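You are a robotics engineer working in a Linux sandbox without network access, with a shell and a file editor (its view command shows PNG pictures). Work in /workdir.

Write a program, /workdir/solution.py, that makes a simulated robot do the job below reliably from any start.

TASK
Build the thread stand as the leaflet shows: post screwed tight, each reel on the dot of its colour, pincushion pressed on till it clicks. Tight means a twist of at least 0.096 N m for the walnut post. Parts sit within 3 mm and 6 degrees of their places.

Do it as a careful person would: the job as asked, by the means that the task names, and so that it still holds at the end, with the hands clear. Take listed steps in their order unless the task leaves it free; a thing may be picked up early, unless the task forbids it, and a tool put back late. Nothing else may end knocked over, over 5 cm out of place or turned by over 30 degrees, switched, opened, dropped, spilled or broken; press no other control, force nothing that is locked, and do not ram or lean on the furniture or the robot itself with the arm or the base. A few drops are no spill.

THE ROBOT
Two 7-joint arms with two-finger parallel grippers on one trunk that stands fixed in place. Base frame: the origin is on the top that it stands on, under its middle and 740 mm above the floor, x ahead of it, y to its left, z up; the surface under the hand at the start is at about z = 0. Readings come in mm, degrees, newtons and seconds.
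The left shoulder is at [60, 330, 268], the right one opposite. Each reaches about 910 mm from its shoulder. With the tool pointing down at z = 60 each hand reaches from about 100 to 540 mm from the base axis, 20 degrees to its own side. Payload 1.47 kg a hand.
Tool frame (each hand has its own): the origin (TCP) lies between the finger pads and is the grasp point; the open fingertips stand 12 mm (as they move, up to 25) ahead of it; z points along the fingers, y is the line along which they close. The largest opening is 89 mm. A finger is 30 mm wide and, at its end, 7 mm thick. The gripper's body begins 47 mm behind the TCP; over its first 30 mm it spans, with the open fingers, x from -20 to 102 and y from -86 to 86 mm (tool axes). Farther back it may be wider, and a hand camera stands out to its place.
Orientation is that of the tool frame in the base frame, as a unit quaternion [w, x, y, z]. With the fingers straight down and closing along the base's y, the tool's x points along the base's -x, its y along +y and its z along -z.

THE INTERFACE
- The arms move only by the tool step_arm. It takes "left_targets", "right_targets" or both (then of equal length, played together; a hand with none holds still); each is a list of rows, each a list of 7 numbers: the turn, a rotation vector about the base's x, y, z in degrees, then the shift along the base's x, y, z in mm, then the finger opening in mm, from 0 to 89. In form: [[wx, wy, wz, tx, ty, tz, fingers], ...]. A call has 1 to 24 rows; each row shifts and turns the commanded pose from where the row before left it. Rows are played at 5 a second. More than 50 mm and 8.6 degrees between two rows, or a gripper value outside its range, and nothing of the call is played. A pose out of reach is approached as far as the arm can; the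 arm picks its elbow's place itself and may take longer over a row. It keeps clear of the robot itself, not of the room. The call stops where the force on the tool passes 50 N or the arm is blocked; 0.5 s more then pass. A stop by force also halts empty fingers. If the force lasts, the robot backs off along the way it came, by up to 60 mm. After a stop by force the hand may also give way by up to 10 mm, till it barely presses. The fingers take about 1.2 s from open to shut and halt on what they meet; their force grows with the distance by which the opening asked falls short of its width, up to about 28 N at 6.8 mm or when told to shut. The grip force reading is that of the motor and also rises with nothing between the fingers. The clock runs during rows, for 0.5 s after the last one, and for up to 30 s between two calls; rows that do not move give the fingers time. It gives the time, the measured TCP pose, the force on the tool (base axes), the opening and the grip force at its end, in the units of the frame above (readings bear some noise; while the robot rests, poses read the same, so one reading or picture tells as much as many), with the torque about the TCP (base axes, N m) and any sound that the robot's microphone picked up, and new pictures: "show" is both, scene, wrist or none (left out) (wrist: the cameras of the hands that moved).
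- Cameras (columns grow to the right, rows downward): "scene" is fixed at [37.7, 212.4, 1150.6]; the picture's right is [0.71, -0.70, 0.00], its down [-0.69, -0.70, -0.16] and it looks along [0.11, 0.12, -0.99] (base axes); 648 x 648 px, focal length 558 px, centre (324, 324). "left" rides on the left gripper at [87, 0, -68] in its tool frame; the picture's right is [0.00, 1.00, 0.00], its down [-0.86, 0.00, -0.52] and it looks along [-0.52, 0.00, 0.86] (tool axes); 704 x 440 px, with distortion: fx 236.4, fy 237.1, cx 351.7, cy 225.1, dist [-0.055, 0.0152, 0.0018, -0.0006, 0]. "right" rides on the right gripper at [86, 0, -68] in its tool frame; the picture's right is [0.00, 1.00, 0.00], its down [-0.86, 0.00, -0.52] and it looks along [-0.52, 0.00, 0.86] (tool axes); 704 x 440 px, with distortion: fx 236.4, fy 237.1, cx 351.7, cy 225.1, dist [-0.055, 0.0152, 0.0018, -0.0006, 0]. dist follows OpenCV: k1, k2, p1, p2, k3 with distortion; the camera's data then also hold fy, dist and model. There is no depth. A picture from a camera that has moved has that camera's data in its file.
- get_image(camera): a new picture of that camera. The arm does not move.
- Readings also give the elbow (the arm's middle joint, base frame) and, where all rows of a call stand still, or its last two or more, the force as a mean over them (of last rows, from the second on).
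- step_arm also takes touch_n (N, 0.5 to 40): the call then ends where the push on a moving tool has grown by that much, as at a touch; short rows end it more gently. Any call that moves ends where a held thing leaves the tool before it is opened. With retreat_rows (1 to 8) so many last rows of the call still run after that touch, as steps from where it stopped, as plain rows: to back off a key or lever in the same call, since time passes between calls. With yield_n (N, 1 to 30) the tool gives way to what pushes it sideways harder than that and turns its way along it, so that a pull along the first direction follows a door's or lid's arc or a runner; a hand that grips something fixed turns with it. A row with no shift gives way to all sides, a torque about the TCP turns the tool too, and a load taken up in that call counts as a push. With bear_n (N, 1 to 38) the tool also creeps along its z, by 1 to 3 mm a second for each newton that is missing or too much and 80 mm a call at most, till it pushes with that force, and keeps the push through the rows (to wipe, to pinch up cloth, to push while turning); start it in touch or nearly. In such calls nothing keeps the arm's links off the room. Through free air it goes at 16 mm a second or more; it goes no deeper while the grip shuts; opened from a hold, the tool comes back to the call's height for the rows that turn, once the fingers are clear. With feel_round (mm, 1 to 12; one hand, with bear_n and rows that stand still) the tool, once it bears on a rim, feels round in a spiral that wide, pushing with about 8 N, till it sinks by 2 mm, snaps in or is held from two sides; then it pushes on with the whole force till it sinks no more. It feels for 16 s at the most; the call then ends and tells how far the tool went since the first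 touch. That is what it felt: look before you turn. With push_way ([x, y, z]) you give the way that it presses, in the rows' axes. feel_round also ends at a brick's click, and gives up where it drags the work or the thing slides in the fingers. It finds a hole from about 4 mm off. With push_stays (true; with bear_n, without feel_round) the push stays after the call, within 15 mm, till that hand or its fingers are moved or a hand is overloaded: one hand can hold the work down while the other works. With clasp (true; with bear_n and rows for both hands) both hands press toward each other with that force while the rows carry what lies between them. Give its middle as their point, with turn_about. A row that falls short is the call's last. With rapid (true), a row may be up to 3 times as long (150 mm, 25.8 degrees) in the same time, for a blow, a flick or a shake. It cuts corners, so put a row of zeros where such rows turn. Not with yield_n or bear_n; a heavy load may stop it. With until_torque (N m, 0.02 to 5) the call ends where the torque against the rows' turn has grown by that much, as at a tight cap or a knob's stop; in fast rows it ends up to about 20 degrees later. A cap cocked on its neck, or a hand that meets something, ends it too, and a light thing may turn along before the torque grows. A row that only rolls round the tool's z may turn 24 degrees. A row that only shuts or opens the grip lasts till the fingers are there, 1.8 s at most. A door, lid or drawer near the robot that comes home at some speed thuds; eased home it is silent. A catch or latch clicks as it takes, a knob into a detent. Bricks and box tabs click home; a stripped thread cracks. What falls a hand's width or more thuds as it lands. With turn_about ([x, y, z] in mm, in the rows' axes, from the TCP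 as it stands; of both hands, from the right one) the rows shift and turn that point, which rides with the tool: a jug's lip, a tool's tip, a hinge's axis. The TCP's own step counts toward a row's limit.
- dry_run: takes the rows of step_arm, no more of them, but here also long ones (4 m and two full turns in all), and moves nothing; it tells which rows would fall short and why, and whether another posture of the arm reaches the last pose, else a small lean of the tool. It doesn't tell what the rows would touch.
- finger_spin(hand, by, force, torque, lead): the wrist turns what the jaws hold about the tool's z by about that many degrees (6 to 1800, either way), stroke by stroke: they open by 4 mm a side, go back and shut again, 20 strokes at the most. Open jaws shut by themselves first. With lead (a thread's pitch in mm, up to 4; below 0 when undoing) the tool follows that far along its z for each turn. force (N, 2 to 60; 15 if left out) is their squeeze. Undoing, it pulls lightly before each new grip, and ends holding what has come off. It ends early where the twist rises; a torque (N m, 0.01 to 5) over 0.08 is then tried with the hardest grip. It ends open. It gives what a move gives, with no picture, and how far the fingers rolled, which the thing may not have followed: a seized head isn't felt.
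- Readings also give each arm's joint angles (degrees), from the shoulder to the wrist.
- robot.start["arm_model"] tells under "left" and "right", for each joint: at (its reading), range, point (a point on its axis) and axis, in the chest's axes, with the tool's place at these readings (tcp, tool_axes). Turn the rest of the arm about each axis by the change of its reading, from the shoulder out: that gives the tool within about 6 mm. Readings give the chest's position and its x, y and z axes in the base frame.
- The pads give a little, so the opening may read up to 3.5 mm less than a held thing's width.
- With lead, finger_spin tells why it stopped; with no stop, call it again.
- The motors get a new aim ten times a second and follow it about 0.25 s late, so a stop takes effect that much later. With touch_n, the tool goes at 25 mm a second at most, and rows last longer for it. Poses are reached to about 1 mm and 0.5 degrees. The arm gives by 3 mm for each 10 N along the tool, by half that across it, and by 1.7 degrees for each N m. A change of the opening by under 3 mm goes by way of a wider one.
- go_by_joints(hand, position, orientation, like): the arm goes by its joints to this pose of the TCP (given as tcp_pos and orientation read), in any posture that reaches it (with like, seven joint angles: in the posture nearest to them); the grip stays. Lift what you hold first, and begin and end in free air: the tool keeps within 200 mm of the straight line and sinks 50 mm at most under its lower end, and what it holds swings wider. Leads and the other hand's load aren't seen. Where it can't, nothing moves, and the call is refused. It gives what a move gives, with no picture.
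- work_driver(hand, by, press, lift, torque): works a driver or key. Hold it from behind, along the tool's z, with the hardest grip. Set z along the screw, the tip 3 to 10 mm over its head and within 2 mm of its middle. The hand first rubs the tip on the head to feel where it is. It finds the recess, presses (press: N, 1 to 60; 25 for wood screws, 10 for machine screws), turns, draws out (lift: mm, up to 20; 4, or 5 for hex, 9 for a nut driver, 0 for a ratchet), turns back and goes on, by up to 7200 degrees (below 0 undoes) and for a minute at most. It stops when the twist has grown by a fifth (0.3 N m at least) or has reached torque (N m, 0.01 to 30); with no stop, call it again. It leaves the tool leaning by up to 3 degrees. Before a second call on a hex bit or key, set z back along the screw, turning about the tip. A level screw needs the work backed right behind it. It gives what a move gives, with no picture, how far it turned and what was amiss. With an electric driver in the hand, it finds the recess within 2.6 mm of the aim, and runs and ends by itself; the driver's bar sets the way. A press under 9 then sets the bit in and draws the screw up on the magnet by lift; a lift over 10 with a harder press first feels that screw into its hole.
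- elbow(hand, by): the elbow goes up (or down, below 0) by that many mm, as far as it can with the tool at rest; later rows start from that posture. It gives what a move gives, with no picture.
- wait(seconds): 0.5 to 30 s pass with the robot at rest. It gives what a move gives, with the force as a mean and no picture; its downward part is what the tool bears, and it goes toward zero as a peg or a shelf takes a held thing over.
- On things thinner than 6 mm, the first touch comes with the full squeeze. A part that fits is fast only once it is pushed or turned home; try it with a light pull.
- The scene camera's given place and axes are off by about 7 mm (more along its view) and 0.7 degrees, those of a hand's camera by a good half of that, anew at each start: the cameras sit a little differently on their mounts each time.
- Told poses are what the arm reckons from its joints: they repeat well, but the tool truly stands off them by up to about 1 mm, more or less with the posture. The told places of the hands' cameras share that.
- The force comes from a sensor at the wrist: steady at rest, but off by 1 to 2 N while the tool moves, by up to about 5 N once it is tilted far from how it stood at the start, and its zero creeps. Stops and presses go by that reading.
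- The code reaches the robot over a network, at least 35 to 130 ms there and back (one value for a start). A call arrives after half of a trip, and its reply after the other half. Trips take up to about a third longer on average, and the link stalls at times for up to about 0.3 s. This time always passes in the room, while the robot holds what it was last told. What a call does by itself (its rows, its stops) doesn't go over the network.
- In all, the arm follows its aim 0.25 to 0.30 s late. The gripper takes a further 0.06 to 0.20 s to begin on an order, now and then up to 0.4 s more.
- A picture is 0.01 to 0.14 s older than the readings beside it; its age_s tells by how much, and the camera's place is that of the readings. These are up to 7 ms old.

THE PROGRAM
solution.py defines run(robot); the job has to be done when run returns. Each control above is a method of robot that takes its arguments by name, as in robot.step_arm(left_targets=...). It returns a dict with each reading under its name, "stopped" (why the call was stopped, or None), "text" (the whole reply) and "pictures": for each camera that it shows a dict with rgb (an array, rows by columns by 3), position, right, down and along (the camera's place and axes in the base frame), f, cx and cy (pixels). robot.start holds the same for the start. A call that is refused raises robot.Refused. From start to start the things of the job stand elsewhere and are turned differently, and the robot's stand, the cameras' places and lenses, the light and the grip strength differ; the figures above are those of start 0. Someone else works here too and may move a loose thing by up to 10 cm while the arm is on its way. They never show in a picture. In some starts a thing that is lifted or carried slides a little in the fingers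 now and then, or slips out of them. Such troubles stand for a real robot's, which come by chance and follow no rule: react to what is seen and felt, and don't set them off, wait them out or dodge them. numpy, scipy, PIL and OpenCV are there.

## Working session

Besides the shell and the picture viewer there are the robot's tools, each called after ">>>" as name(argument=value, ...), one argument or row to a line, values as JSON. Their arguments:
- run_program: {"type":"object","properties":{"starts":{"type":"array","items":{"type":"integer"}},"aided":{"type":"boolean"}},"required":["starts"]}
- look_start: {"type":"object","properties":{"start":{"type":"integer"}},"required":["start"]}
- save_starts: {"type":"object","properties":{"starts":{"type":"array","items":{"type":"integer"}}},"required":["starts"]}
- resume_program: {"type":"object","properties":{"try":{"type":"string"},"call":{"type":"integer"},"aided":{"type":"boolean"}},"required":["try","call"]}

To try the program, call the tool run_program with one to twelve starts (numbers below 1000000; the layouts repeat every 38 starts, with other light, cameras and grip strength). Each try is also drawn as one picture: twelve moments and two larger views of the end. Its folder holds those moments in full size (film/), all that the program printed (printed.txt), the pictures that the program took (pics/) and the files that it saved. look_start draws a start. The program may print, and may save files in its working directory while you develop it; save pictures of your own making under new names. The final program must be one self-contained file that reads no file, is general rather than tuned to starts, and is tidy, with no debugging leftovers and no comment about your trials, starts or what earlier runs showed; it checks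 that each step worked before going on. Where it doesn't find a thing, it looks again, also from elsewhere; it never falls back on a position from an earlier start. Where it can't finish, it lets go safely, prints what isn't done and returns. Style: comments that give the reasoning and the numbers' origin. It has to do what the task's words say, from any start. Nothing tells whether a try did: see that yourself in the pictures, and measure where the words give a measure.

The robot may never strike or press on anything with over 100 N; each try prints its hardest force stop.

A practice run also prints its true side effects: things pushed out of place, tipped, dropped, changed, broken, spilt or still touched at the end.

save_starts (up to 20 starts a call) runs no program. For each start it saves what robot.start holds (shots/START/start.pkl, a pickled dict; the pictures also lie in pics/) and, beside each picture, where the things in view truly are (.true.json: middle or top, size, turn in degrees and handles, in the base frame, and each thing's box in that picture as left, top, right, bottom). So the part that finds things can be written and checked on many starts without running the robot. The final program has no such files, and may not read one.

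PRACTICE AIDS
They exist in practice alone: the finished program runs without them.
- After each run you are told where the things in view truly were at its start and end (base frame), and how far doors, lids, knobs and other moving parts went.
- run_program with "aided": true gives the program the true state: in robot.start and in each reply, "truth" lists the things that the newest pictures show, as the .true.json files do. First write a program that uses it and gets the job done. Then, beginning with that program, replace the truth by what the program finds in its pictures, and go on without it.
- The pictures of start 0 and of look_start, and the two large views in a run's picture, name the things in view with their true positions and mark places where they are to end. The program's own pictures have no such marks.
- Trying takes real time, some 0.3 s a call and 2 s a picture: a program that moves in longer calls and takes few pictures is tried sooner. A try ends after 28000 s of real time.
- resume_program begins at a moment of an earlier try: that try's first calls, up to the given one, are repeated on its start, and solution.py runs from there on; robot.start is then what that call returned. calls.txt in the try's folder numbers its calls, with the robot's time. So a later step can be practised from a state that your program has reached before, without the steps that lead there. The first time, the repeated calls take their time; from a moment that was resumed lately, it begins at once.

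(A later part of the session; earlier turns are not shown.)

```bash
cd /workdir; cat src/e_bench.py
```

```text
# ---------------------------------------------------------------- the bench and the ways over it

# width: between the pads. hold: the stretch of the axis that the pads may take. pinch: the height
# aimed at, which the fingertips pass by `depth`. ledge: what the fingers must stay above.
# lying: the axis' lean when it has fallen over. steady: a lean from which it surely falls upright,
# two thirds of the angle at which its middle would pass the edge of its base.
# wobble: how many degrees it may lean towards a pad, as they only touch it on a narrow rim.
# slack: how far it can slip down and still be caught; the post is, by its spigot.
Kind = namedtuple("Kind", "shape width hold pinch depth ledge lying steady wobble slack", defaults=(0.1, 0))
KINDS = {"foot": Kind(FOOT, 7, (23, 33), 29, 5, BOSS_TOP, None, 0),
         "post": Kind(POST, 23, (60, 75), 73.5, 12, 0, 90, 9, wobble=2.5, slack=40),
         "reel": Kind(REEL, 32, (4, 42), 32, 12, 0, 90, 24),
         "tier": Kind(TIER, 24, (8, 25), 18, 8, TIER_TOP, None, 18),
         "thimble": Kind(THIMBLE, 17, (4, 19), 13, 8, 0, 98, 28),
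         "pincushion": Kind(CUSHION, 44, (22, 36), 29, 11, 0, 70, 14)}
BOARD_TOP = 8.0
THREAD_START = 27.0     # the post's underside when it rests on the stud, four turns short of the boss
HIGH = 330.0            # the leaflet, the tallest thing on the table, stands 265 mm high
FINGER_ROOM = 16.0      # how much wider than a part the fingers stand when they come and go
CORNERED_ROOMS = (9, 17, 24, 31)    # the same, where a part has rolled against something and is taken anyhow
# The camera meets the table at a tilt of -30 degrees, the wrist at 66.
TILTS = (0, -10, 10, -18, 18, -28, 28, 40, 50, 60)
MID_TILT = 20
# An idle arm is swung out to its own side, with the hump of its shoulder away from the middle,
# and stretched so far that its upper arm does not lean back over the table. Till the clutter is
# charted, it stays near straight ahead, where the hump keeps behind and between the columns.
PARK_ANGLES, FIRST_PARK_ANGLE, PARK_RADIUS = {"left": 125, "right": 90}, 15, 500
INWARD = 75     # how far a raised arm can swing to the other side; the mast stands at 100 degrees
# Let go this far above its seat, a reel still has 19 mm of its peg to guide it down, and the hand
# stays above the post.
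EARLY = 30.0


class Part:
    """A part, and its place in the stand: at `place` in the frame of `base`, on a pin that stands `pin` higher."""

    def __init__(self, kind, base=None, place=None, pin=None, colour=None):
        self.kind, self.base, self.place, self.pin, self.colour = kind, base, place, pin, colour
        self.name = f"{colour} {kind}" if colour else kind
        self.form = KINDS[kind]
        self.shape = self.form.shape
        self.pose = None        # None while it is not known where it is
        self.last_seen = None   # where to begin looking for it then
        self.doubted = False    # whether it has only been glimpsed there
        self.surveys = 0        # how often the whole table has been searched for it
        self.room = FINGER_ROOM
        self.handled = False    # once it has been lifted, it may have fallen anywhere
        self.staged = False     # whether it has been put on a handy spot
        self.tint = np.zeros(4)     # how strongly a reel has shown each of the threads' colours
        self.fast = False       # whether it was heard to click, or has withstood a pull
        self.fitted = base is None

    @property
    def middle(self):
        return self.shape.middle(self.pose)

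    @property
    def lean(self):
        return angle_between(self.pose.axis, UP)

    @property
    def opening(self):
        return self.form.width + self.room

    @property
    def cornered(self):
        return self.room != FINGER_ROOM

    @property
    def seat(self):
        base = self.base.pose if self.base.fitted else self.base.seat
        return Pose(base.outward(self.place), base.R)

    @property
    def seated(self):
        """The task allows 3 mm and 6 degrees. Nothing can sink below its seat but the post, along its
        thread. The pincushion's lobes blur its place and hide its lean, but its click vouches for both."""
        off = self.middle - self.shape.middle(self.seat)
        if self.kind == "pincushion":
            return self.fast and np.linalg.norm(off) < 7
        spin = wrap(bearing(self.pose.R[:, 0]) - bearing(self.seat.R[:, 0]), 180) if self.kind == "tier" else 0
        return np.hypot(*off[:2]) < 3 and -9 < off[2] < 4 and max(self.lean, abs(spin)) < 5

    def lose(self, near):
        self.pose, self.last_seen, self.fitted, self.staged = None, near, False, False

    def girth(self, grasp, width):
        """How thick it is between the pads when it is held so."""
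        core = self.shape.skin[np.hypot(*self.shape.skin[:, :2].T) < self.form.width / 2 + 2]
        x, y, z = grasp.outward(core).T
        return 2 * np.abs(y[(np.abs(x) < 16) & (z < fingertip(width) + 1) & (z > fingertip(width) - 40)]).max(initial=0)

    def grasps(self):
        """Tool poses that hold the part, each with a cost. The fingers close square to its axis,
        unless it is cornered."""
        form, pose = self.form, self.pose
        if self.lean < 25:
            frames = [(swing(UP, pose.axis) @ tool_axes(azimuth, tilt), abs(tilt) / 25)
                      for azimuth in range(0, 360, 15) for tilt in TILTS]
            pinches = [form.pinch, form.pinch + 4]
        else:
            azimuths = range(0, 360, 15) if self.lean > 165 or self.cornered else bearing(pose.axis) + np.array([0, 180])
            frames = [(tool_axes(azimuth, tilt), 0) for azimuth in azimuths for tilt in TILTS]
            pinches = np.mean(form.hold) + np.array([0, 3, -3, 6])
        tip = fingertip(form.width)
        floor = max(self.shape.bottom(pose), 0) + form.ledge + 2.5
        stretch = pose.outward(np.arange(*form.hold)[:, None] * UP)
        for (axes, cost), (rank, pinch) in itertools.product(frames, enumerate(pinches)):
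            tool = Pose(pose.outward(pinch * UP) + (form.depth - tip) * axes[:, 2], axes)
            tool = tool.raised(max(0, floor - tool.p[2] - tip * axes[2, 2] + 15 * abs(axes[2, 0])))
            x, _, z = tool.inward(stretch).T
            covered = np.sum((np.abs(x) < 14) & (z < tip - 1) & (z > tip - 32))
            if self.cornered and self.girth(tool.inverse().carrying(pose), form.width) > self.opening - 6:
                continue
            if covered >= 4 and hand_bottom(tool, form.width) > floor - form.ledge - 1:
                yield cost + 0.3 * rank + 4 / covered, tool

    def held_by(self, tool):
        """Its pose in the tool's frame. A reel's ends are alike, so the handier one counts as its top."""
        grasp = tool.inverse().carrying(self.pose)
        if self.kind == "reel" and grasp.axis @ tool_axes(0, MID_TILT)[2] < 0:
            return grasp.turned(turn(180 * grasp.R[:, 0]), self.shape.middle(grasp))
        return grasp

    def mountings(self, grasp):
        """Tool poses that have the part, held so, in its seat or above it on its pin, each with a cost."""
        seat, tilt = self.seat, np.degrees(np.arctan2(grasp.axis[0], -grasp.axis[2]))
        if abs(grasp.axis[1]) > 0.2:
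            return []
        if self.kind == "tier":
            # At a steeper tilt the tier would hide the stand from the camera.
            return [(0, seat.turned(turn(spin * UP), seat.p).carrying(grasp.inverse())) for spin in (0, 180) if tilt < 15]
        frames = [tool_axes(azimuth, round(tilt)) for azimuth in range(0, 360, 10) if -32 < tilt < 65]
        frames = [swing(axes @ grasp.axis, UP) @ axes for axes in frames]
        seated = [(0, Pose(seat.p - axes @ grasp.p, axes)) for axes in frames]
        return seated + [(1.2, tool.raised(EARLY)) for _, tool in seated if self.kind == "reel"]

    def settings(self, grasp, spot):
        """Tool poses that stand the part, held so, on the table, each with a cost. A part that is
        upside down is laid on its side, since the hand can't turn it farther at one go; so is one
        that is held askew."""
        upright = MID_TILT + wrap(np.degrees(np.arctan2(grasp.axis[0], -grasp.axis[2])) - MID_TILT)
        tilt = round(np.clip(upright, min(TILTS), max(TILTS))) if abs(grasp.axis[1]) < 0.2 else 0
        lean = angle_between(tool_axes(0, tilt) @ grasp.axis, UP)
        if lean < self.form.steady + 1:
            cost = 3 * (lean / self.form.steady) ** 2
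        elif self.lean > 140 and abs(lean - self.form.lying) < 25:
            cost = abs(lean - self.form.lying) / 10
        else:
            cost = 12
        ends = [self.shape.resting(spot, 0, tool_axes(azimuth, tilt) @ grasp.R) for azimuth in range(0, 360, 20)]
        tools = [end.carrying(grasp.inverse()) for end in ends]
        # Where the fingers would meet the table first, the part has to fall the rest of the way.
        fall = max(0, 1.5 - min(hand_bottom(tools[0], opening) for opening in (self.form.width, self.opening)))
        return [(cost + fall / 2, tool.raised(fall)) for tool in tools]


def box_gap(boxes, points):
    """The least distance between any of the boxes and any of the points."""
    lowest, highest = boxes[:, 0].min(axis=0), boxes[:, 1].max(axis=0)
    points = points[((points > lowest - 40) & (points < highest + 40)).all(axis=1), None]
    outside = np.maximum(boxes[:, 0] - points, points - boxes[:, 1]).clip(0)
    return float(np.sqrt((outside ** 2).sum(axis=2).min(initial=40 ** 2)))


def arm_gap(arm, tool, boxes, points):
    """How near the hand, the wrist and the forearm (about 45 mm in radius) come to the points."""
    wrist, elbow, _ = arm.posture(tool)
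    gap = box_gap(boxes, tool.inward(points))
    if wrist[2] > points[:, 2].max(initial=0) + 90:
        return gap
    return min(gap, cdist(wrist + np.linspace(0, 0.6, 4)[:, None] * (elbow - wrist), points).min(initial=99) - 45)


def bulk(arm):
    """The hand and its load, as boxes in the tool's frame."""
    boxes = hand_boxes(round(arm.opening))
    if not arm.load:
        return boxes
    skin = arm.grasp.outward(arm.load.shape.skin)
    return np.vstack([boxes, [[skin.min(axis=0), skin.max(axis=0)]]])


def hover(tool):
    """Where the hand stops on its way to a pose, to look: the fingers are then out of the line of sight."""
    return tool.shifted(40 * UP - 60 * tool.axis)


class Bench:
    """What is known to stand on the table, and how the arms can move among it."""

    def __init__(self, robot):
        self.robot = robot
        self.arms = [Arm(robot, side) for side in ("left", "right")]
        self.foot = foot = Part("foot")
        self.post = Part("post", foot, THREAD_START * UP, STUD_TOP - THREAD_START)
        shoulder = BOSS_TOP + SHOULDER
        self.tier = tier = Part("tier", foot, shoulder * UP, SPIGOT_TOP - SHOULDER)
        self.cushion = Part("pincushion", tier, TIER.height * UP, SPIGOT_TOP - SHOULDER - TIER.height)
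        # In the leaflet's order.
        self.parts = [foot, self.post,
                      *[Part("reel", foot, PEGS[colour] + FOOT_TOP * UP, PEG_TOP - FOOT_TOP, colour) for colour in DOTS],
                      tier, *[Part("thimble", tier, stub + TIER_TOP * UP, STUB_TOP - TIER_TOP) for stub in STUBS],
                      self.cushion]
        self.top = self.bare = self.boards = self.clutter = np.zeros((0, 3))
        self.pillars = np.vstack([pillar.skin(14) for pillar in self.arms[0].pillars])
        self.snags = []     # poses on the way to which the hand met something that was not seen
        self.swings = dict.fromkeys(self.arms, FIRST_PARK_ANGLE)    # how far out each arm may swing

    def standing(self, without=None):
        """The parts that are known to be on the table or on the stand."""
        skip = [without] + [arm.load for arm in self.arms]
        return [part for part in self.parts if part.pose and part not in skip]

    def things(self, without=None):
        return np.vstack([part.pose.outward(part.shape.skin) for part in self.standing(without)] + [self.boards])

    def hindrance(self, arm, tool, opening, things, wanted=12.0):
        """A cost for a pose: 0 when the arm is at ease and `wanted` mm clear of everything, infinite
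        when it would touch something. Clutter is only roughly known, so it never rules a pose out."""
        cost = max(arm.strain(tool), arm.strain(hover(tool)))
        # With the elbow adrift, the wrist may hang on any side of the hand.
        wrist_height = tool.p[2] - WRIST_BEHIND * tool.axis[2] - WRIST_ASIDE * np.hypot(*tool.axis[:2])
        if cost == np.inf or hand_bottom(tool, opening) < 1 or wrist_height < 56:
            return np.inf
        boxes = hand_boxes(opening)
        near, own = arm_gap(arm, tool, boxes, things), box_gap(boxes, tool.inward(self.pillars))
        if min(near, own) < 1.5:
            return np.inf
        cost += 3 * sum(min(spread(snag.p, tool.p), spread(snag.p, hover(tool).p)) < 25
                        and abs(snag.R[:, 1] @ tool.R[:, 1]) > 0.9 for snag in self.snags)
        return (cost + 3 * max(0, 1 - near / wanted) ** 2 + 3 * max(0, 1 - own / 30)
                + 6 * max(0, 1 - arm_gap(arm, tool, boxes, self.clutter) / 40))

    def ranked(self, arm, part, choices, things):
        """The (cost, tool pose) choices that are free of obstacles, best first."""
        costed = [(cost + self.hindrance(arm, tool, part.opening, things), tool) for cost, tool in choices]
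        return sorted([choice for choice in costed if choice[0] < np.inf], key=lambda choice: choice[0])

    def mountings(self, arm, part, grasp):
        return self.ranked(arm, part, part.mountings(grasp), self.things(part))

    def spots(self, part):
        """Places on the bare table, ahead of the columns and well away from everything, from which an
        arm that can mount the part takes it with ease; the nearer ones first."""
        grasp = tool_pose((part.form.pinch + 12) * UP, 0).inverse()
        spins = range(0, 180, 30) if part.kind == "tier" else [0]
        costs = [min([cost for spin in spins for cost, _ in self.mountings(arm, part, Pose(grasp.p, turn(spin * UP) @ grasp.R))],
                     default=np.inf) for arm in self.arms]
        builders = [arm for arm, cost in zip(self.arms, costs) if cost <= min(costs) + 1]
        grid = table_grid(20).reshape(-1, 3)
        radii = np.array([np.linalg.norm((grid - arm.shoulder)[:, :2], axis=1) for arm in builders])
        grid = grid[((radii > 270) & (radii < 570)).any(axis=0) & (grid[:, 0] > 130)]
        bare, reach = cKDTree(self.bare), part.shape.radius + 25
        for angle in range(0, 360, 45):
            grid = grid[bare.query(grid + reach * heading(angle))[0] < 4]
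        others = np.vstack([self.things(part), self.pillars, self.clutter])
        room = cKDTree(others[:, :2]).query(grid[:, :2])[0] - part.shape.radius
        # A part that topples must not roll off the table.
        rim = cv2.convexHull(self.top[:, :2].astype(np.float32))
        room = np.minimum(room, [cv2.pointPolygonTest(rim, at[:2], True) - 70 for at in grid])
        order = np.argsort(np.linalg.norm(grid - part.middle, axis=1) + 6 * (75 - room).clip(0))
        return scattered(grid[order][room[order] > 25], 75)[:20]

    def settings(self, arm, part, grasp, spots):
        """Poses that set the held part down on one of the first spots that this arm can serve."""
        def sequel(tool):
            """A part that is left lying must lie so that the hand can stand it up next."""
            end = tool.carrying(grasp)
            if angle_between(end.axis, UP) < 40:
                return 0
            pick = tool_pose([*part.shape.middle(end)[:2], 32], round(bearing(end.axis)), -18)
            return min(self.hindrance(arm, pick, part.opening, things), 9)

        things, found = self.things(part), []
        for spot in spots:
            choices = part.settings(grasp, spot)
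            ranked = self.ranked(arm, part, [(cost + sequel(tool), tool) for cost, tool in choices], things)
            found += [(cost + spread(spot, part.middle) / 400, tool) for cost, tool in ranked[:2]]
            if sum(cost < min(choice[0] for choice in choices) + 2 for cost, _ in found) >= 6:
                break
        return sorted(found, key=lambda choice: choice[0])

    def transfers(self, arm, part, puts_for):
        """(cost, pick, put) for the ways in which this arm can take the part and put it somewhere,
        best first. puts_for(grasp) gives the ranked puts; grasps that differ only by a turn about the
        part's axis share them."""
        known, found = {}, []
        for cost, pick in self.ranked(arm, part, part.grasps(), self.things(part)):
            if len(found) > 200 and cost > min(option[0] for option in found) + 2 or len(known) > 60:
                break
            grasp = part.held_by(pick)
            key = tuple(np.r_[grasp.p, 30 * (grasp.R.ravel() if part.kind == "tier" else grasp.axis)].round())
            if key not in known:
                known[key] = puts_for(grasp)
            found += [(cost + more, pick, put) for more, put in known[key]]
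        return sorted(found, key=lambda option: option[0])

    def routes(self, arm, start, goal):
        """An empty hand stays high and a loaded one low, so that a part that slips out has not far to
        fall; but either may need the other way to get past the idle arm."""
        slack = arm.load.form.slack if arm.load else 0
        low, high = min(start.p[2] + slack, goal.p[2]), max(start.p[2], goal.p[2])
        for least in [high] if high - low < 30 else [low, high] if arm.load else [high, low]:
            yield self.route(arm, start, goal, least, slack)

    def route(self, arm, start, goal, least, slack):
        """Up, round and down again, at the least height at which hand and load pass over everything."""
        things, boxes = np.vstack([self.things(), self.clutter]), bulk(arm)
        wanted = max(5, min(25, *(arm_gap(arm, pose, boxes, things) - 2 for pose in (start, goal))))

        def height(pose):
            for z in np.arange(least, max(least, HIGH + 60) + 1, 25)[::-1]:
                sunk = pose.raised(z - slack - pose.p[2])
                if arm_gap(arm, sunk, boxes, things) < wanted or lowest_corner(sunk, boxes) < 15:
                    return min(z + 25, max(least, HIGH + 60))
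            return least

        stages = [start] + arm.arc(start, goal)
        heights = ndimage.maximum_filter1d([height(pose) for pose in stages], 3)
        heights[[0, -1]] = np.maximum(heights[[0, -1]], [start.p[2], goal.p[2]])
        # One climb and one descent, each by 40 mm a stage at most.
        steps = np.arange(len(stages))
        heights = (heights - 40 * np.abs(steps - steps[:, None])).max(axis=1)
        heights = np.minimum(np.maximum.accumulate(heights), np.maximum.accumulate(heights[::-1])[::-1])
        return through([start] + [pose.raised(z - pose.p[2]) for pose, z in zip(stages, heights)] + [goal]) or [goal]

    def reaches(self, arm, tool):
        """Whether the robot, which knows its own body best, can come down to this pose."""
        return any(arm.manages(way + between(hover(tool), tool)) for way in self.routes(arm, arm.told, hover(tool)))

    def travel(self, arm, goal):
        """Goes to the pose if the robot finds a way free, and tells whether it did. Where there may
        be clutter it goes slowly, and no farther than to a touch."""
        way = next(filter(arm.manages, self.routes(arm, arm.told, goal)), None)
        if way is None:
            return False
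        for wary, poses in itertools.groupby(way, lambda pose: arm_gap(arm, pose, bulk(arm), self.clutter) < 10):
            poses = list(poses)
            arm.trail += poses
            note("wary", len(poses)) if wary else None  #DEV
            if not arm.play(poses, **({"touch_n": 10} if wary else {})):
                self.snags.append(goal)
                raise Setback(f"the {arm.side} arm stopped on its way: {arm.stopped or 'it fell short'}")
        return True

    @staticmethod
    def ways_up(arm):
        """Ways to where the hand can swing freely: straight up and out, or first some way back as it came."""
        for back, lift in itertools.product(range(0, len(arm.trail) + 5, 5), (HIGH, 120, 60, 0)):
            corners = [pose.raised(np.clip(HIGH - pose.p[2], 0, lift)) for pose in [arm.told] + arm.trail[::-1][:back]]
            here = arm.bearing(corners[-1].p)
            roll = np.clip(wrap(corners[-1].azimuth - here), -140, 140)
            ready = tool_pose(arm.around(np.clip(arm.radius(corners[-1].p), 330, 480), here, HIGH), here + roll)
            if arm.outward * here > -INWARD - 15:
                yield through([arm.told] + corners) + arm.arc(corners[-1], ready)

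    def rise(self, arm, angle=None, radius=None):
        """Takes the hand up to where it can swing freely, then round to this bearing, and the arm
        into its plain posture."""
        def follow(way):
            if not arm.play(way) and arm.load:
                raise Setback(f"the {arm.side} arm stopped on its way up: {arm.stopped or 'it fell short'}")

        way = next(filter(arm.manages, self.ways_up(arm)), None)
        if way:
            follow(way)
        else:
            arm.line(arm.told.raised(max(HIGH - arm.told.p[2], 0)))
            here = arm.outward * max(arm.outward * arm.bearing(arm.told.p), -INWARD)
            if not any(arm.straighten(tool_pose(arm.around(400, here, z), here)) for z in (HIGH, HIGH + 100)):
                raise Setback(f"the {arm.side} arm finds no way up")
        arm.trail = []
        if angle is not None:
            angle = arm.outward * max(arm.outward * angle, -INWARD)
            goal = tool_pose(arm.around(radius or arm.radius(arm.told.p), angle, HIGH), angle)
            if arm.drifted(8) and not arm.manages(arm.arc(arm.told, goal)):
                arm.straighten(arm.told)
            follow(arm.arc(arm.told, goal))
        if arm.drifted(8):
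            arm.straighten(arm.told)

    def widen_swings(self):
        """The hump stands out by 130 mm to an arm's right, and is 50 mm in radius."""
        for arm in self.arms:
            for angle in range(FIRST_PARK_ANGLE, PARK_ANGLES[arm.side] + 1, 5):
                if cdist([arm.around(130, arm.outward * angle - 90, 240)], self.clutter).min(initial=99) < 65:
                    break
                self.swings[arm] = angle

    def parked(self, arm):
        return np.linalg.norm(arm.pose.p - arm.around(PARK_RADIUS, arm.outward * self.swings[arm], HIGH)) < 20

    def park(self, arm):
        if not self.parked(arm):
            self.rise(arm, arm.outward * self.swings[arm], PARK_RADIUS)

    def use(self, arm, point):
        """Gets the other arm out of the way, and this one ready to work at the point."""
        for other in self.arms:
            if other is not arm:
                self.park(other)
        angle = arm.bearing(point)
        if arm.drifted(30) or abs(angle - arm.bearing(arm.told.p)) > 60:
            self.rise(arm, arm.outward * min(arm.outward * angle, self.swings[arm]))
```

```bash
cd /workdir; cat src/f_sight.py
```

```text
# ---------------------------------------------------------------- finding things

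def table_grid(step, middle=(425, 0), reach=(575, 850)):
    """Points on the table; by default all that the hands can reach."""
    x, y = (np.arange(c - r, c + r + 0.1, step) for c, r in zip(middle, np.broadcast_to(reach, 2)))
    return np.stack(np.meshgrid(x, y, [0.0], indexing="ij"), axis=-1)[:, :, 0]


def blend(views, points, image_of):
    """The mean of what the views show at these points, and its weight. A view counts by the number
    of pixels that it has for a patch of the table there."""
    total, weights = 0, 0
    for view in views:
        way = (view.camera.p - points) / 400
        weight = view.shows(points) * way[..., 2].clip(0) / np.linalg.norm(way, axis=-1) ** 3
        total = total + sample(image_of(view), view.project(points)) * weight[..., None]
        weights = weights + weight
    return total / np.maximum(weights, 1e-6)[..., None], weights


def peaks(scores, least, apart):
    """Indices of the local maxima, best first."""
    found = np.argwhere((scores == ndimage.maximum_filter(scores, 2 * apart + 1)) & (scores > least))
    return [tuple(at) for at in found[np.argsort(-scores[tuple(found.T)])]]


def settle(views, shape, pose, spreads, reaches=(4, 2.5, 1.5, 1.5), axes=np.eye(3)):
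    """Fits a pose to the edges. `spreads` tell how far it may shift along the axes and turn about them."""
    def moved(x):
        return pose.turned(turn(axes @ x[3:]), shape.middle(pose)).shifted(axes @ x[:3])

    x, support = fit(views, shape, lambda x, view: view.camera.inverse().carrying(moved(x)), spreads, reaches)
    return moved(x), support


def nearest_views(views, point, count):
    return sorted([view for view in views if view.shows(point[None])[0]],
                  key=lambda view: np.linalg.norm(view.camera.p - point))[:count]


def find_foot(views):
    """The foot is where a blue dot faces a yellow one, and a red dot a green one."""
    step = 5
    grid = table_grid(step)
    tones, _ = blend(views, grid + FOOT_TOP * UP, lambda view: view.tones)
    _, redness, blueness = np.moveaxis(cv2.GaussianBlur(tones, (0, 0), 8 / step), -1, 0)
    yaws, scores = range(0, 360, 10), []
    for yaw in yaws:
        def at(plane, colour):
            return np.roll(plane, -np.round(PEG_CIRCLE * heading(yaw + DOTS[colour])[:2] / step).astype(int), (0, 1))
        scores.append(np.min([at(blueness, "blue") - at(blueness, "yellow"), at(redness, "red") - at(redness, "green"),
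                              2 * (at(blueness, "blue") - at(blueness, "red")),
                              2 * (at(redness, "yellow") - at(redness, "green"))], axis=0))
    for cell in peaks(np.max(scores, axis=0), 0.15, 8)[:4]:
        guess = Pose(grid[cell], turn(yaws[np.argmax([score[cell] for score in scores])] * UP))
        for view in nearest_views(views, guess.p + FOOT_TOP * UP, 3):
            pose, support = settle([view], FOOT, guess, [10, 10, 6, 0.01, 0.01, 6], (8, 5, 3, 2, 1.5))
            if support > 0.5:
                return Pose(pose.p * [1, 1, 0], pose.R)
    return None


def calibrate(arm, views, foot):
    """Finds how the arm's camera really sits from pictures of the foot: as the hand turns and
    sinks, an error of the mount would make the foot seem to wander."""
    def unpack(x):
        return Pose(x[:3], turn(x[3:6])), Pose(foot.p + [*x[6:8], 0], turn(x[8] * UP) @ foot.R)

    def seen_by(x, view):
        lens, pose = unpack(x)
        return view.given.carrying(lens).inverse().carrying(pose)

    x, support = fit(views, FOOT, seen_by, [6, 6, 6, 1, 1, 1, 8, 8, 3], (14, 10, 7, 5, 3, 2, 1.5, 1.5))
    arm.lens, foot = unpack(x)
    return foot, support


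def opened(mask, size):
    return cv2.morphologyEx(mask.astype(np.uint8), cv2.MORPH_OPEN, np.ones((size, size))) > 0


def russet(tones):
    """Shade and sheen only make the table's wood more or less yellow, which moves its tone along
    one line. This is the distance from that line towards red: 0.07 to 0.2 on the boards."""
    return tones[..., 1] + 0.55 * tones[..., 2]


def chart(views, anchor):
    """Points on the table top where parts may lie, on its bare stretches, on the boards, and in the
    clutter. The anchor is the place of something round that is known to stand on the table."""
    step = 4
    grid = table_grid(step)
    mosaic, weight = blend(views, grid + BOARD_TOP / 2 * UP, lambda view: np.dstack([view.tones, view.texture]))
    hue = russet(cv2.GaussianBlur(mosaic, (0, 0), 0.7))
    # Print and cloth are full of edges, and paler than wood.
    _, _, paleness, edges, _ = np.moveaxis(cv2.GaussianBlur(mosaic, (0, 0), 4), -1, 0)
    distance = np.linalg.norm(grid - anchor, axis=-1)
    busy = (edges + paleness.clip(0) > 0.25) & (distance > 1.2 * FOOT.radius)
    # The floor is as red as the boards, so the table is outlined first: the wood that joins on to the anchor.
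    patches, _ = ndimage.label(opened((np.abs(hue) < 0.06) & (weight > 0) & ~busy & (distance > FOOT.radius), 9))
    bare = np.isin(patches, patches[distance < 2.5 * FOOT.radius]) & (patches > 0)
    corners = cv2.boxPoints(cv2.minAreaRect(cv2.findNonZero(bare.astype(np.uint8))))
    top = cv2.fillConvexPoly(np.zeros(bare.shape, np.uint8), corners.round().astype(np.int32), 1) > 0
    # Clutter is what is busy over far more than the tier's area. Any of it may be as tall as the leaflet.
    # From afar, the robot's own white arms would be taken for clutter.
    blots, _ = ndimage.label(opened(busy & top & (weight > 0.4), 22))
    cluttered = (np.bincount(blots.ravel())[blots] * step ** 2 > 8 * TIER.radius ** 2) & (blots > 0)
    board = opened((hue >= 0.06) & top & ~cluttered & (distance > FOOT.radius), 9)
    clutter = grid[::6, ::6][cluttered[::6, ::6]][:, None] + np.linspace(20, 265, 8)[:, None] * UP
    fringed = ndimage.binary_dilation(cluttered, iterations=10, mask=busy)
    open_top = ndimage.binary_dilation(top, iterations=5) & ~ndimage.binary_dilation(fringed, iterations=2)
    return grid[open_top], grid[bare], grid[board] + BOARD_TOP * UP, clutter.reshape(-1, 3)


def resting_axes(kind):
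    """The ways in which a part of this kind can come to rest."""
    form = KINDS[kind]
    if kind == "tier":
        return [turn(yaw * UP) for yaw in range(0, 180, 15)]
    full_turn = 180 if kind == "reel" else 360
    fallen = [turn(form.lying * heading(azimuth)) for azimuth in range(0, full_turn, 10 if kind == "post" else 20)]
    return [np.eye(3)] + fallen + ([turn([180, 0, 0])] if kind in ("thimble", "pincushion") else [])


def hollow(view, pose, shifts):
    """For each shift of an upturned thimble, how well its mouth shows, dark within a light rim (-1 to 1)."""
    points = pose.outward([radius * heading(a) for radius in (2.5, 5, 8.5, 12) for a in range(0, 360, 30)])
    pixels = view.project(points) + (view.project(pose.p + shifts) - view.project(pose.p))[:, None]
    mouth, rim = np.split(sample(view.tones, pixels)[..., 0], 2, axis=1)
    contrast = np.percentile(rim, 20, axis=1) - np.percentile(mouth, 80, axis=1)
    return contrast / (np.abs(contrast) + 0.25)


def gleam(view, pose, shifts):
    """For each shift of a thimble, how well the view's blueness goes with it (-1 to 1). It is a
    mirror: bluish where it shows the ceiling, and like the wood round it where it shows the table."""
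    middle, normals = THIMBLE.middle(pose), MIRROR_NORMALS @ pose.R.T
    toward = unit(view.camera.p - middle)
    facing = normals @ toward
    ring = middle + 17 * np.array([heading(a) for a in range(0, 360, 12)]) @ swing(UP, toward).T
    points = np.vstack([pose.outward(MIRROR_POINTS), ring])
    steel = np.r_[(2 * (2 * facing * normals[:, 2] - toward[2]) + 0.6).clip(0, 1), np.zeros(len(ring))]
    areas = MIRROR_AREAS * facing.clip(0)
    weights = np.r_[areas, np.full(len(ring), 0.7 * areas.sum() / len(ring))]
    shown = (weights > 0) & view.shows(points) & ~view.behind_things(points)
    steel, weights = steel[shown], weights[shown] / max(weights[shown].sum(), 1e-6)
    if not (steel == 0).any():
        return np.zeros(len(shifts))
    pixels = view.project(points[shown]) + (view.project(middle + shifts) - view.project(middle))[:, None]
    blue = sample(view.tones, pixels)[..., 2]
    # Shadows are yellower than the table, which says nothing about steel.
    blue = np.maximum(blue, np.median(blue[:, steel == 0], axis=1, keepdims=True) - 0.03)
    steel, blue = steel - weights @ steel, blue - (blue @ weights)[:, None]
    return blue @ (weights * steel) / np.sqrt((weights @ steel ** 2 + 1e-3) * (blue ** 2 @ weights + 0.04 ** 2))


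def agreement(views, shape, pose, shifts, step):
    """For each shift of the pose, how well the edges in the views run along its outline (-1 to 1).
    A thimble's edges are faint, so its gleam or its mouth counts as much."""
    total, count = np.zeros(len(shifts)), 0
    for view in views:
        middle = shape.middle(pose)
        scale = view.focal[0] / np.linalg.norm(view.camera.p - middle)
        level = int(np.clip(np.log2(step * scale / 0.9), 0, 3))
        spacing = max(1.5 * 2 ** level, scale * (shape.radius + shape.height / 2) / 9)
        _, pixels, normals = view.trace(shape, view.camera.inverse().carrying(pose), spacing)
        if len(pixels) >= 10:
            places = pixels + (view.project(middle + shifts) - view.project(middle))[:, None]
            ways = np.c_[normals[:, 0] ** 2 - normals[:, 1] ** 2, 2 * normals[:, 0] * normals[:, 1]]
            edges = (sample(view.grain(level), places / 2 ** level) * ways).sum(axis=2).mean(axis=1)
            sign = hollow if pose.axis[2] < -0.8 else gleam
            total += (edges + sign(view, pose, shifts)) / 2 if shape is THIMBLE else edges
            count += 1
    return total / max(count, 1)


def paint(views, shape, pose, lowest, highest):
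    """The tones that the views show on this band of the shape."""
    band = shape.skin[(shape.skin[:, 2] >= lowest) & (shape.skin[:, 2] <= highest)]
    tones = [np.zeros((0, 3))]
    for view in views:
        points = pose.outward(band[~shape.covers(band, pose.inward(view.camera.p))])
        tones.append(sample(view.tones, view.project(points[view.shows(points)])))
    return np.vstack(tones)


# What tells each thread's colour, as weights of redness and blueness. Shade only moves a tone
# along the wood's line (see russet), so red and green are judged across that line.
THREADS = {"green": (-1, -0.45), "blue": (0, 0.5), "red": (1, 0.45), "yellow": (0, -0.5)}


def thread_tint(views, pose):
    """How strongly a reel shows each colour. Blur mixes the flanges' wood into the thread, so
    only the more vivid third of what is seen counts."""
    tints = paint(views, REEL, pose, 8, 34)[:, 1:] @ np.array(list(THREADS.values())).T
    third = len(tints) // 3 + 1
    return tints[np.argsort(-tints.max(axis=1))[:third]].sum(axis=0) / third


def looks_right(views, kind, pose):
    """Walnut is dark where it has no sheen, the cushion is red, and steel is bluer than any wood."""
    tones = paint(views, KINDS[kind].shape, pose, {"pincushion": 20, "post": 15}.get(kind, 0), SHOULDER)
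    if len(tones) < 5:
        return False
    redness = np.median(tones[:, 1])
    return {"post": np.percentile(tones[:, 0], 25) < -0.4 and redness > 0.03, "pincushion": redness > 0.13,
            "thimble": np.percentile(tones[:, 2], 90) > 0.05 or pose.axis[2] < -0.8}.get(kind, True)


def polish(views, shape, pose):
    """The best pose near this one, and how well the edges agree with it. A slight lean is mostly
    feigned by shade and sheen, so it only counts if it fits clearly better than none."""
    def rated(pose, bonus=0.0):
        score = agreement(views, shape, pose, np.zeros((1, 3)), 1)[0]
        return score + bonus, score, pose

    if shape is THIMBLE and pose.axis[2] < 0.5:
        # Once fallen, it shows too few edges to be fitted to them.
        shifts = table_grid(0.8, (0, 0), 4).reshape(-1, 3)
        poses = [pose.turned(turn(yaw * UP), shape.middle(pose)) for yaw in range(-24, 25, 4)]
        scores = np.array([agreement(views, shape, one, shifts, 1) for one in poses])
        best, shift = np.unravel_index(scores.argmax(), scores.shape)
        return scores.max(), poses[best].shifted(shifts[shift])
    pose, _ = settle(views, shape, pose, [3, 3, 1.5, 3, 3, 6])
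    lean, fits = angle_between(pose.axis, UP), [rated(pose)]
    if lean < 15:
        pose = pose.turned(swing(pose.axis, UP), shape.middle(pose))
        pose, _ = settle(views, shape, pose, [2, 2, 1.5, 0.01, 0.01, 6], (2, 1.5))
        fits.append(rated(pose, 1 if lean < 3.5 else 0.08))
    return max(fits, key=lambda one: one[0])[1:]


def sight(views, kind, around, levels, reach):
    """The likeliest way in which a part of this kind rests near the point, as (agreement, pose)."""
    shape, step = KINDS[kind].shape, 3
    shifts = table_grid(step, (0, 0), reach).reshape(-1, 3)
    guesses = []
    # Seen from one side only, any shadow can pass for the mouth of an upturned thimble.
    ways = [axes for axes in resting_axes(kind) if axes[2, 2] > -0.8 or len(views) > 2]
    for level, axes in itertools.product(levels, ways):
        pose = shape.resting(around, level, axes)
        scores = agreement(views, shape, pose, shifts, step)
        guesses.append((scores.max(), pose.shifted(shifts[scores.argmax()])))
    guesses.sort(key=lambda guess: -guess[0])
    upright = [guess for guess in guesses[2:] if guess[1].axis[2] > 0.9]
    polished = [polish(views, shape, pose) for score, pose in guesses[:2] + upright[:1]
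                if score > 0.22 and looks_right(views, kind, pose)]
    # There are many ways of lying, so one of them fits by chance more easily.
    return max(polished, key=lambda found: found[0] + 0.05 * found[1].axis[2].clip(0), default=(0.0, None))
```

```bash
cd /workdir; cat src/g_lookout.py
```

```text
# ---------------------------------------------------------------- keeping track of the parts

# The least agreement that counts as a sighting from afar. The bigger kinds come first, since a
# small shape also fits on pieces of a big one.
FROM_AFAR = {"tier": 0.5, "pincushion": 0.52, "post": 0.38, "reel": 0.33, "thimble": 0.3}
FROM_NEAR = 0.42
BEYOND_DOUBT = 0.55
SURVEY_OFFSETS = (15, 0, -12, 8, -6)    # degrees by which one survey's stops differ from another's


def viewpoints(arm, point):
    """For each of several sides, poses from which the arm's camera sees the point. The later ones
    stay farther back or higher, in case the other arm or the clutter is in the way."""
    radius, angle = arm.radius(point), arm.bearing(point)
    if radius > 680:
        return [[tool_pose(arm.around(min(radius - 80, 700) - back, angle + aside, z), angle, 40)
                 for z in (220, HIGH) for back in (0, 100)] for aside in (-9, 0, 9)]
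    return [[tool_pose(arm.around(np.clip(radius - back, 240, 600), angle, z), angle + roll, round(back * heading(roll)[0] / 5))
             for z in (low, HIGH) for back in (0, 60, 120, 180)]
            for low, roll in ((260, -110), (165, -55), (260, 0), (165, 55), (260, 110))]


class Lookout(Bench):
    """Keeps what is known about the bench up to date, by the hands' cameras."""

    def __init__(self, robot):
        super().__init__(robot)
        self.foot_found = None  # where the foot first stood
        self.mistakes = []      # (kind, point) of the sightings that a close look did not bear out

    def look(self, arm):
        return View(self.robot.get_image(camera=arm.side)["pictures"][arm.side], arm)

    def heed(self, views, but=None):
        """Tells the views which things may hide the one that is looked for."""
        for view in views:
            view.covering = [(part.shape, part.pose) for part in self.standing(but)]
            if view.arm.load not in (None, but):
                view.covering.append((view.arm.load.shape, view.tool.carrying(view.arm.grasp)))

    def views_from(self, arm, stations):
        """A view for each station, from the first of its poses that can be reached."""
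        arm.opening = WIDE_OPEN
        things, boxes = np.vstack([self.things(), self.clutter]), hand_boxes(WIDE_OPEN)
        return [self.look(arm) for poses in stations
                if any(arm_gap(arm, pose, boxes, things) > 20 and self.travel(arm, pose) for pose in poses)]

    def views_round(self, point):
        for arm in sorted(self.arms, key=lambda arm: abs(arm.radius(point) - 380)):
            self.use(arm, point)
            views = self.views_from(arm, viewpoints(arm, point))
            if views:
                return views
        raise Setback("neither arm finds a place to look from")

    def survey(self, offset, least=-INWARD):
        """Each arm sweeps from the middle to its own side, looking down and ahead by turns."""
        views = []
        for arm in self.arms:
            stops = zip(np.arange(-INWARD, 106, 30) + offset, itertools.cycle([(380, 0), (480, 40)]))
            poses = [tool_pose(arm.around(radius, arm.outward * angle, HIGH), arm.outward * angle, tilt)
                     for angle, (radius, tilt) in stops if least <= angle - offset <= self.swings[arm]]
            if poses:
                self.use(arm, poses[0].p)
                views += self.views_from(arm, [[pose] for pose in poses])
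        return views

    def get_bearings(self, offset):
        """Finds the foot, the true mounting of the cameras, the table and the parts."""
        for arm in self.arms:
            self.rise(arm)
        views, reached = self.survey(offset), min(self.swings.values())
        foot = find_foot(views)
        self.top, self.bare, self.boards, self.clutter = chart(views, foot.p if foot else np.zeros(3))
        self.widen_swings()
        note("swings", *self.swings.values(), foot and foot.p)  #DEV
        views += self.survey(offset, reached + 1)
        foot = find_foot(views)
        if foot is None:
            raise Setback("the foot is not to be seen")
        for arm in reversed(self.arms):
            self.use(arm, foot.p)
            near = self.views_from(arm, viewpoints(arm, foot.p))
            # Views from right above can't tell a turn of the camera from one of the foot; those of the survey can.
            aside = nearest_views([view for view in views if view.arm is arm], foot.p, 3)
            foot, _ = calibrate(arm, near, foot)
            foot, support = calibrate(arm, near + aside, foot)
            note("cal", arm.side, len(near), support, foot.p, arm.lens.p, rotvec(arm.lens.R))  #DEV
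            if support < 0.4:
                raise Setback(f"the {arm.side} camera's pictures of the foot do not agree")
            views += near
        self.foot.pose, self.foot_found = foot, foot.p
        self.top, self.bare, self.boards, self.clutter = chart(views, foot.p)
        self.search(views, FROM_AFAR)
        self.name_reels()

    def levels(self, point, kind, on_stand):
        """The heights of what a part near this point may rest on."""
        levels = [0.0]
        if (np.linalg.norm((self.boards - point)[:, :2], axis=1) < 60).any():
            levels.append(BOARD_TOP)
        for part, top in ((self.foot, FOOT_TOP), (self.tier, TIER_TOP)):
            if on_stand and part.fitted and part.kind != kind and spread(part.pose.p, point) < part.shape.radius + 15:
                levels.append(part.pose.p[2] + top)
        return levels

    def vacant(self, kind, pose):
        """Whether a sighting is on the open table, clear of the known parts and of the robot."""
        shape = KINDS[kind].shape
        middle = shape.middle(pose)
        core = 0.6 * pose.outward(shape.skin) + 0.4 * middle
        return (all(part.shape.contains(part.pose.inward(core)).mean() < 0.06 for part in self.standing())
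                and cdist([middle[:2]], self.pillars[:, :2]).min() > 20 and cdist([middle[:2]], self.top[:, :2]).min() < 4)

    def search(self, views, least, around=None, reach=132):
        """Looks in the views for the parts whose places are not known; with `around`, only within
        reach of that point, by default so far as someone may have moved them."""
        def encircled(pose):
            return around is not None and len(views) > 1 and spread(pose.p, around) < 70

        grid = table_grid(4) if around is None else table_grid(4, around[:2], reach)
        texture, _ = blend(views, grid + 22 * UP, lambda view: view.texture)
        busy = cv2.GaussianBlur(texture[..., 1], (0, 0), 1.5) * (cKDTree(self.top).query(grid)[0] < 4)
        # Parts that stand close together make a ridge rather than two peaks.
        seeds = scattered([grid[cell] for cell in peaks(busy, 0.22, 4) + peaks(busy, 0.3, 0)], 24)
        for kind in least:
            missing = [part for part in self.parts if part.kind == kind and part.pose is None]
            self.heed(views)
            # In a single view, pegs and reels can pass for a thimble.
            on_stand, found = len(views) > 1 and any(part.handled for part in missing), []
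            for seed in seeds if missing else []:
                if not on_stand and any(spread(seed, part.middle) < part.shape.radius for part in self.standing()):
                    continue
                near, shape = nearest_views(views, seed + 20 * UP, 3), KINDS[kind].shape
                score, pose = sight(near, kind, seed, self.levels(seed, kind, on_stand), 45 if kind == "tier" else 27)
                if pose is None:
                    continue
                # A scrap of outline fits by chance more easily than a whole one, and one view than three.
                score -= 0.05 * (min(len(views), 3) - len(near))
                score -= 0.4 * np.mean([view.behind_things(pose.outward(shape.skin)).mean() for view in near])
                mistaken = sum(other == kind and spread(shape.middle(pose), point) < 15 for other, point in self.mistakes)
                score -= mistaken * (0.03 if encircled(pose) else 0.12)
                if score > least[kind]:
                    tint = thread_tint(near, pose) if kind == "reel" else np.zeros(4)
                    # Most parts stand, and only thread has a strong colour.
                    found.append((score + 0.06 * (pose.axis[2] > 0.9) + min(tint.max(), 0.2), pose, tint))
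            self.dbg = sorted([(round(m, 2), KINDS[kind].shape.middle(p).round(), round(angle_between(p.axis, UP))) for m, p, _ in found if self.vacant(kind, p)], key=lambda q: -q[0])  #DEV
            for merit, pose, tint in sorted(found, key=lambda one: -one[0]):
                if missing and self.vacant(kind, pose):
                    part = missing.pop(0)
                    part.pose, part.tint = pose, tint
                    part.doubted = (merit < BEYOND_DOUBT or part.lean > 30) and not encircled(pose)
                    note("found", part.name, "?" * int(part.doubted), merit, part.middle, part.lean, 100 * tint)  #DEV

    def name_reels(self):
        """Shares the colours out among the loose reels; side by side they are told apart even in deep shade."""
        reels = [part for part in self.standing() + [part for part in self.parts if part.pose is None]
                 if part.colour and not part.fitted]
        columns = [list(THREADS).index(reel.colour) for reel in reels]
        order = max(itertools.permutations(reels), key=lambda order: sum(
            other.tint[column] + 0.005 * (other is reel) for reel, other, column in zip(reels, order, columns)))
        for reel, known in zip(reels, [(other.pose, other.last_seen, other.doubted, other.tint) for other in order]):
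            reel.pose, reel.last_seen, reel.doubted, reel.tint = known

    def look_round(self, part):
        """Looks for a part from all sides, on its pin and round where it last was or seemed to be."""
        around, part.last_seen = part.last_seen, None
        views, seat = self.views_round(around), part.seat.p
        if spread(around, seat) < 130:
            self.measure_stand(views, part)
            self.heed(views)
            score, pose = sight(views, part.kind, part.seat.p, [seat[2], seat[2] + part.pin], 3)
            note("on pin", part.name, score, pose and pose.p - part.seat.p)  #DEV
            if score > FROM_NEAR and part.handled:
                part.pose, part.doubted = pose, False
                return
        self.search(views, dict.fromkeys(FROM_AFAR, FROM_NEAR), around, 220)
        self.name_reels()
        if not any(other.kind == part.kind and spread(other.middle, around) < 30 for other in self.standing()):
            self.mistakes.append((part.kind, around))

    def find(self, part):
        """Looks till the part is seen beyond doubt; if need be all over the table, from new places and
        with less caution each time."""
        for _ in range(2 * len(SURVEY_OFFSETS)):
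            if part.pose and not part.doubted:
                return
            if part.pose:
                part.lose(part.middle)
            if part.last_seen is not None:
                self.look_round(part)
            elif part.surveys < len(SURVEY_OFFSETS):
                self.search(self.survey(SURVEY_OFFSETS[part.surveys]),
                            {kind: least - 0.025 * part.surveys for kind, least in FROM_AFAR.items()})
                self.name_reels()
                part.surveys += 1
            else:
                raise Impasse(f"the {part.name} is not to be seen")
        raise Setback(f"the {part.name} has only been glimpsed")

    def examine(self, views, part):
        """Measures a part in close views. If the latest does not show it there, it is looked for anew."""
        self.heed(views, part)
        middle, (score, pose) = part.middle, polish(views, part.shape, part.pose)
        # One view can hardly tell a part on a board from a bigger one beyond it, so the pose
        # known so far stands unless another is clearly better.
        other = sight(views, part.kind, middle, self.levels(middle, part.kind, part.handled), 18)
        score, pose = max((max(score, 0) + 0.07, pose), other, key=lambda one: one[0])
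        latest = agreement(views[-1:], part.shape, pose, np.zeros((1, 3)), 1)[0]
        note("examine", part.name, score, latest, part.shape.middle(pose), angle_between(pose.axis, UP))  #DEV
        if min(score, latest + 0.07) < FROM_NEAR:
            self.mistakes.append((part.kind, middle))
            part.lose(middle)
            self.search(views[-1:], {part.kind: FROM_NEAR}, middle)
            self.name_reels()
            raise Setback(f"the {part.name} is not where it was seen")
        part.pose = pose
        if part.colour:
            part.tint = (part.tint + thread_tint(views, pose)) / 2
            note("tint", 100 * part.tint)  #DEV
            self.name_reels()
            if part.pose is not pose:
                raise Setback(f"what seemed to be the {part.name} has another colour")

    def mind_neighbours(self, view, part):
        """Someone may have moved another part into the hand's way."""
        for other in self.standing(part):
            if not other.fitted and spread(other.middle, part.middle) < 190 and view.shows(other.pose.outward(other.shape.skin)).all():
                self.heed([view], other)
                score, _ = polish([view], other.shape, other.pose)
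                note("neighbour", other.name, score)  #DEV
                if score < FROM_AFAR[other.kind]:
                    middle, pose, other.pose = other.middle, other.pose, None
                    self.search([view], {other.kind: FROM_NEAR}, middle)
                    other.pose = other.pose or pose

    def measure_grasp(self, view):
        """Fits the held part, which may have slid down or swung between the pads; tells whether it is seen."""
        arm, tool = view.arm, view.tool
        part, wobble = arm.load, arm.load.form.wobble
        self.heed([view], part)
        start, across = tool.carrying(arm.grasp), tool.R[:, 1]
        axes = np.column_stack([np.cross(across, start.axis), across, start.axis])

        def fitted(guess, spreads, reaches):
            pose, support = settle([view], part.shape, guess, spreads, reaches, axes)
            grasp = tool.inverse().carrying(pose)
            return support * (arm.width > 3 and abs(part.girth(grasp, arm.width) - arm.width) < 5), grasp

        # The pincushion is too round to show a swing, and is held at its centre of weight.
        pitches, play = ((0,), 0.05) if part is self.cushion else ((0, -12, 12, -24, 24), 2)
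        support, grasp = fitted(start, [1.5, 0.5 + wobble / 3, 1, wobble, 0.05, 5], (4, 2.5, 1.5, 1.5))
        first = support  #DEV
        guesses = [(0, 0)] if support > 0.55 else itertools.product(np.arange(0, 20 + part.form.slack, 6), pitches)
        # Seen end on, a swing hardly shows and edges behind the part may feign one, so a change
        # is only believed if it fits clearly better.
        merit = support + 0.1
        for slide, pitch in guesses:
            guess = start.shifted(-slide * UP).turned(turn(pitch * across), tool.outward(15 * UP))
            other = fitted(guess, [2, 0.5 + wobble / 3, 2, wobble, play, 5], (6, 4, 2.5, 1.5, 1.5))
            if other[0] - abs(pitch) / 400 > merit:
                (support, grasp), merit = other, other[0] - abs(pitch) / 400
        pose = tool.carrying(grasp)  #DEV
        note("grasp", part.name, first, support, arm.width, (part.shape.middle(pose) - part.shape.middle(start)) @ axes, rotvec(pose.R @ start.R.T) @ axes)  #DEV
        if support > 0.3:
            arm.grasp = grasp
        return support > 0.3

    def measure_stand(self, views, part):
        """Fits what the part goes on, and sets the whole stand's place by the top of the part's pin.
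        If it is not where it was, it is looked for as far as someone may have moved it."""
        base, spreads, reaches = part.base, [4, 4, 1.2, 0.3, 0.3, 3], (8, 5, 3, 2, 1.5, 1.5)
        self.heed(views, base)
        seen, support = settle(views, base.shape, base.pose, spreads, reaches)
        note("stand", base.name, support, seen.p - base.pose.p, rotvec(seen.R @ base.pose.R.T))  #DEV
        if support < 0.5:
            shifts = table_grid(3, (0, 0), 27).reshape(-1, 3)
            guesses = [base.pose.turned(turn(yaw * UP), base.pose.p).shifted(seed)
                       for seed in table_grid(50, (0, 0), 100).reshape(-1, 3) for yaw in range(-40, 41, 10)]
            scores = np.array([agreement(views, base.shape, guess, shifts, 3) for guess in guesses])
            fits = [settle(views, base.shape, guesses[k].shifted(shifts[scores[k].argmax()]), spreads, reaches)
                    for k in np.argsort(-scores.max(axis=1))[:8]]
            seen, support = max([(seen, support)] + fits, key=lambda one: one[1])
            note("stand anew", base.name, support, seen.p - base.pose.p, rotvec(seen.R @ base.pose.R.T))  #DEV
        if support < 0.42:
            raise Setback(f"the {base.name} is not where it was")
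        yaw = turn((bearing(seen.R[:, 0]) - bearing(base.pose.R[:, 0])) * UP)
        was, now = (pose.outward(part.place + part.pin * UP) for pose in (base.pose, seen))
        for other in self.parts:
            if other.fitted:
                other.pose = other.pose.turned(yaw, was).shifted((now - was) * [1, 1, 0])

    def check_seat(self, views, part):
        """Makes sure that the part is seen in its seat."""
        self.measure_stand(views, part)
        self.heed(views, part)
        score, part.pose = polish(views, part.shape, part.seat)
        note("sits", part.name, score, part.middle - part.shape.middle(part.seat), rotvec(part.pose.R @ part.seat.R.T))  #DEV
        if score < 0.35 or not part.seated or not looks_right(views, part.kind, part.pose):
            part.lose(part.seat.p)
            raise Setback(f"the {part.name} is not seen in its seat")
```

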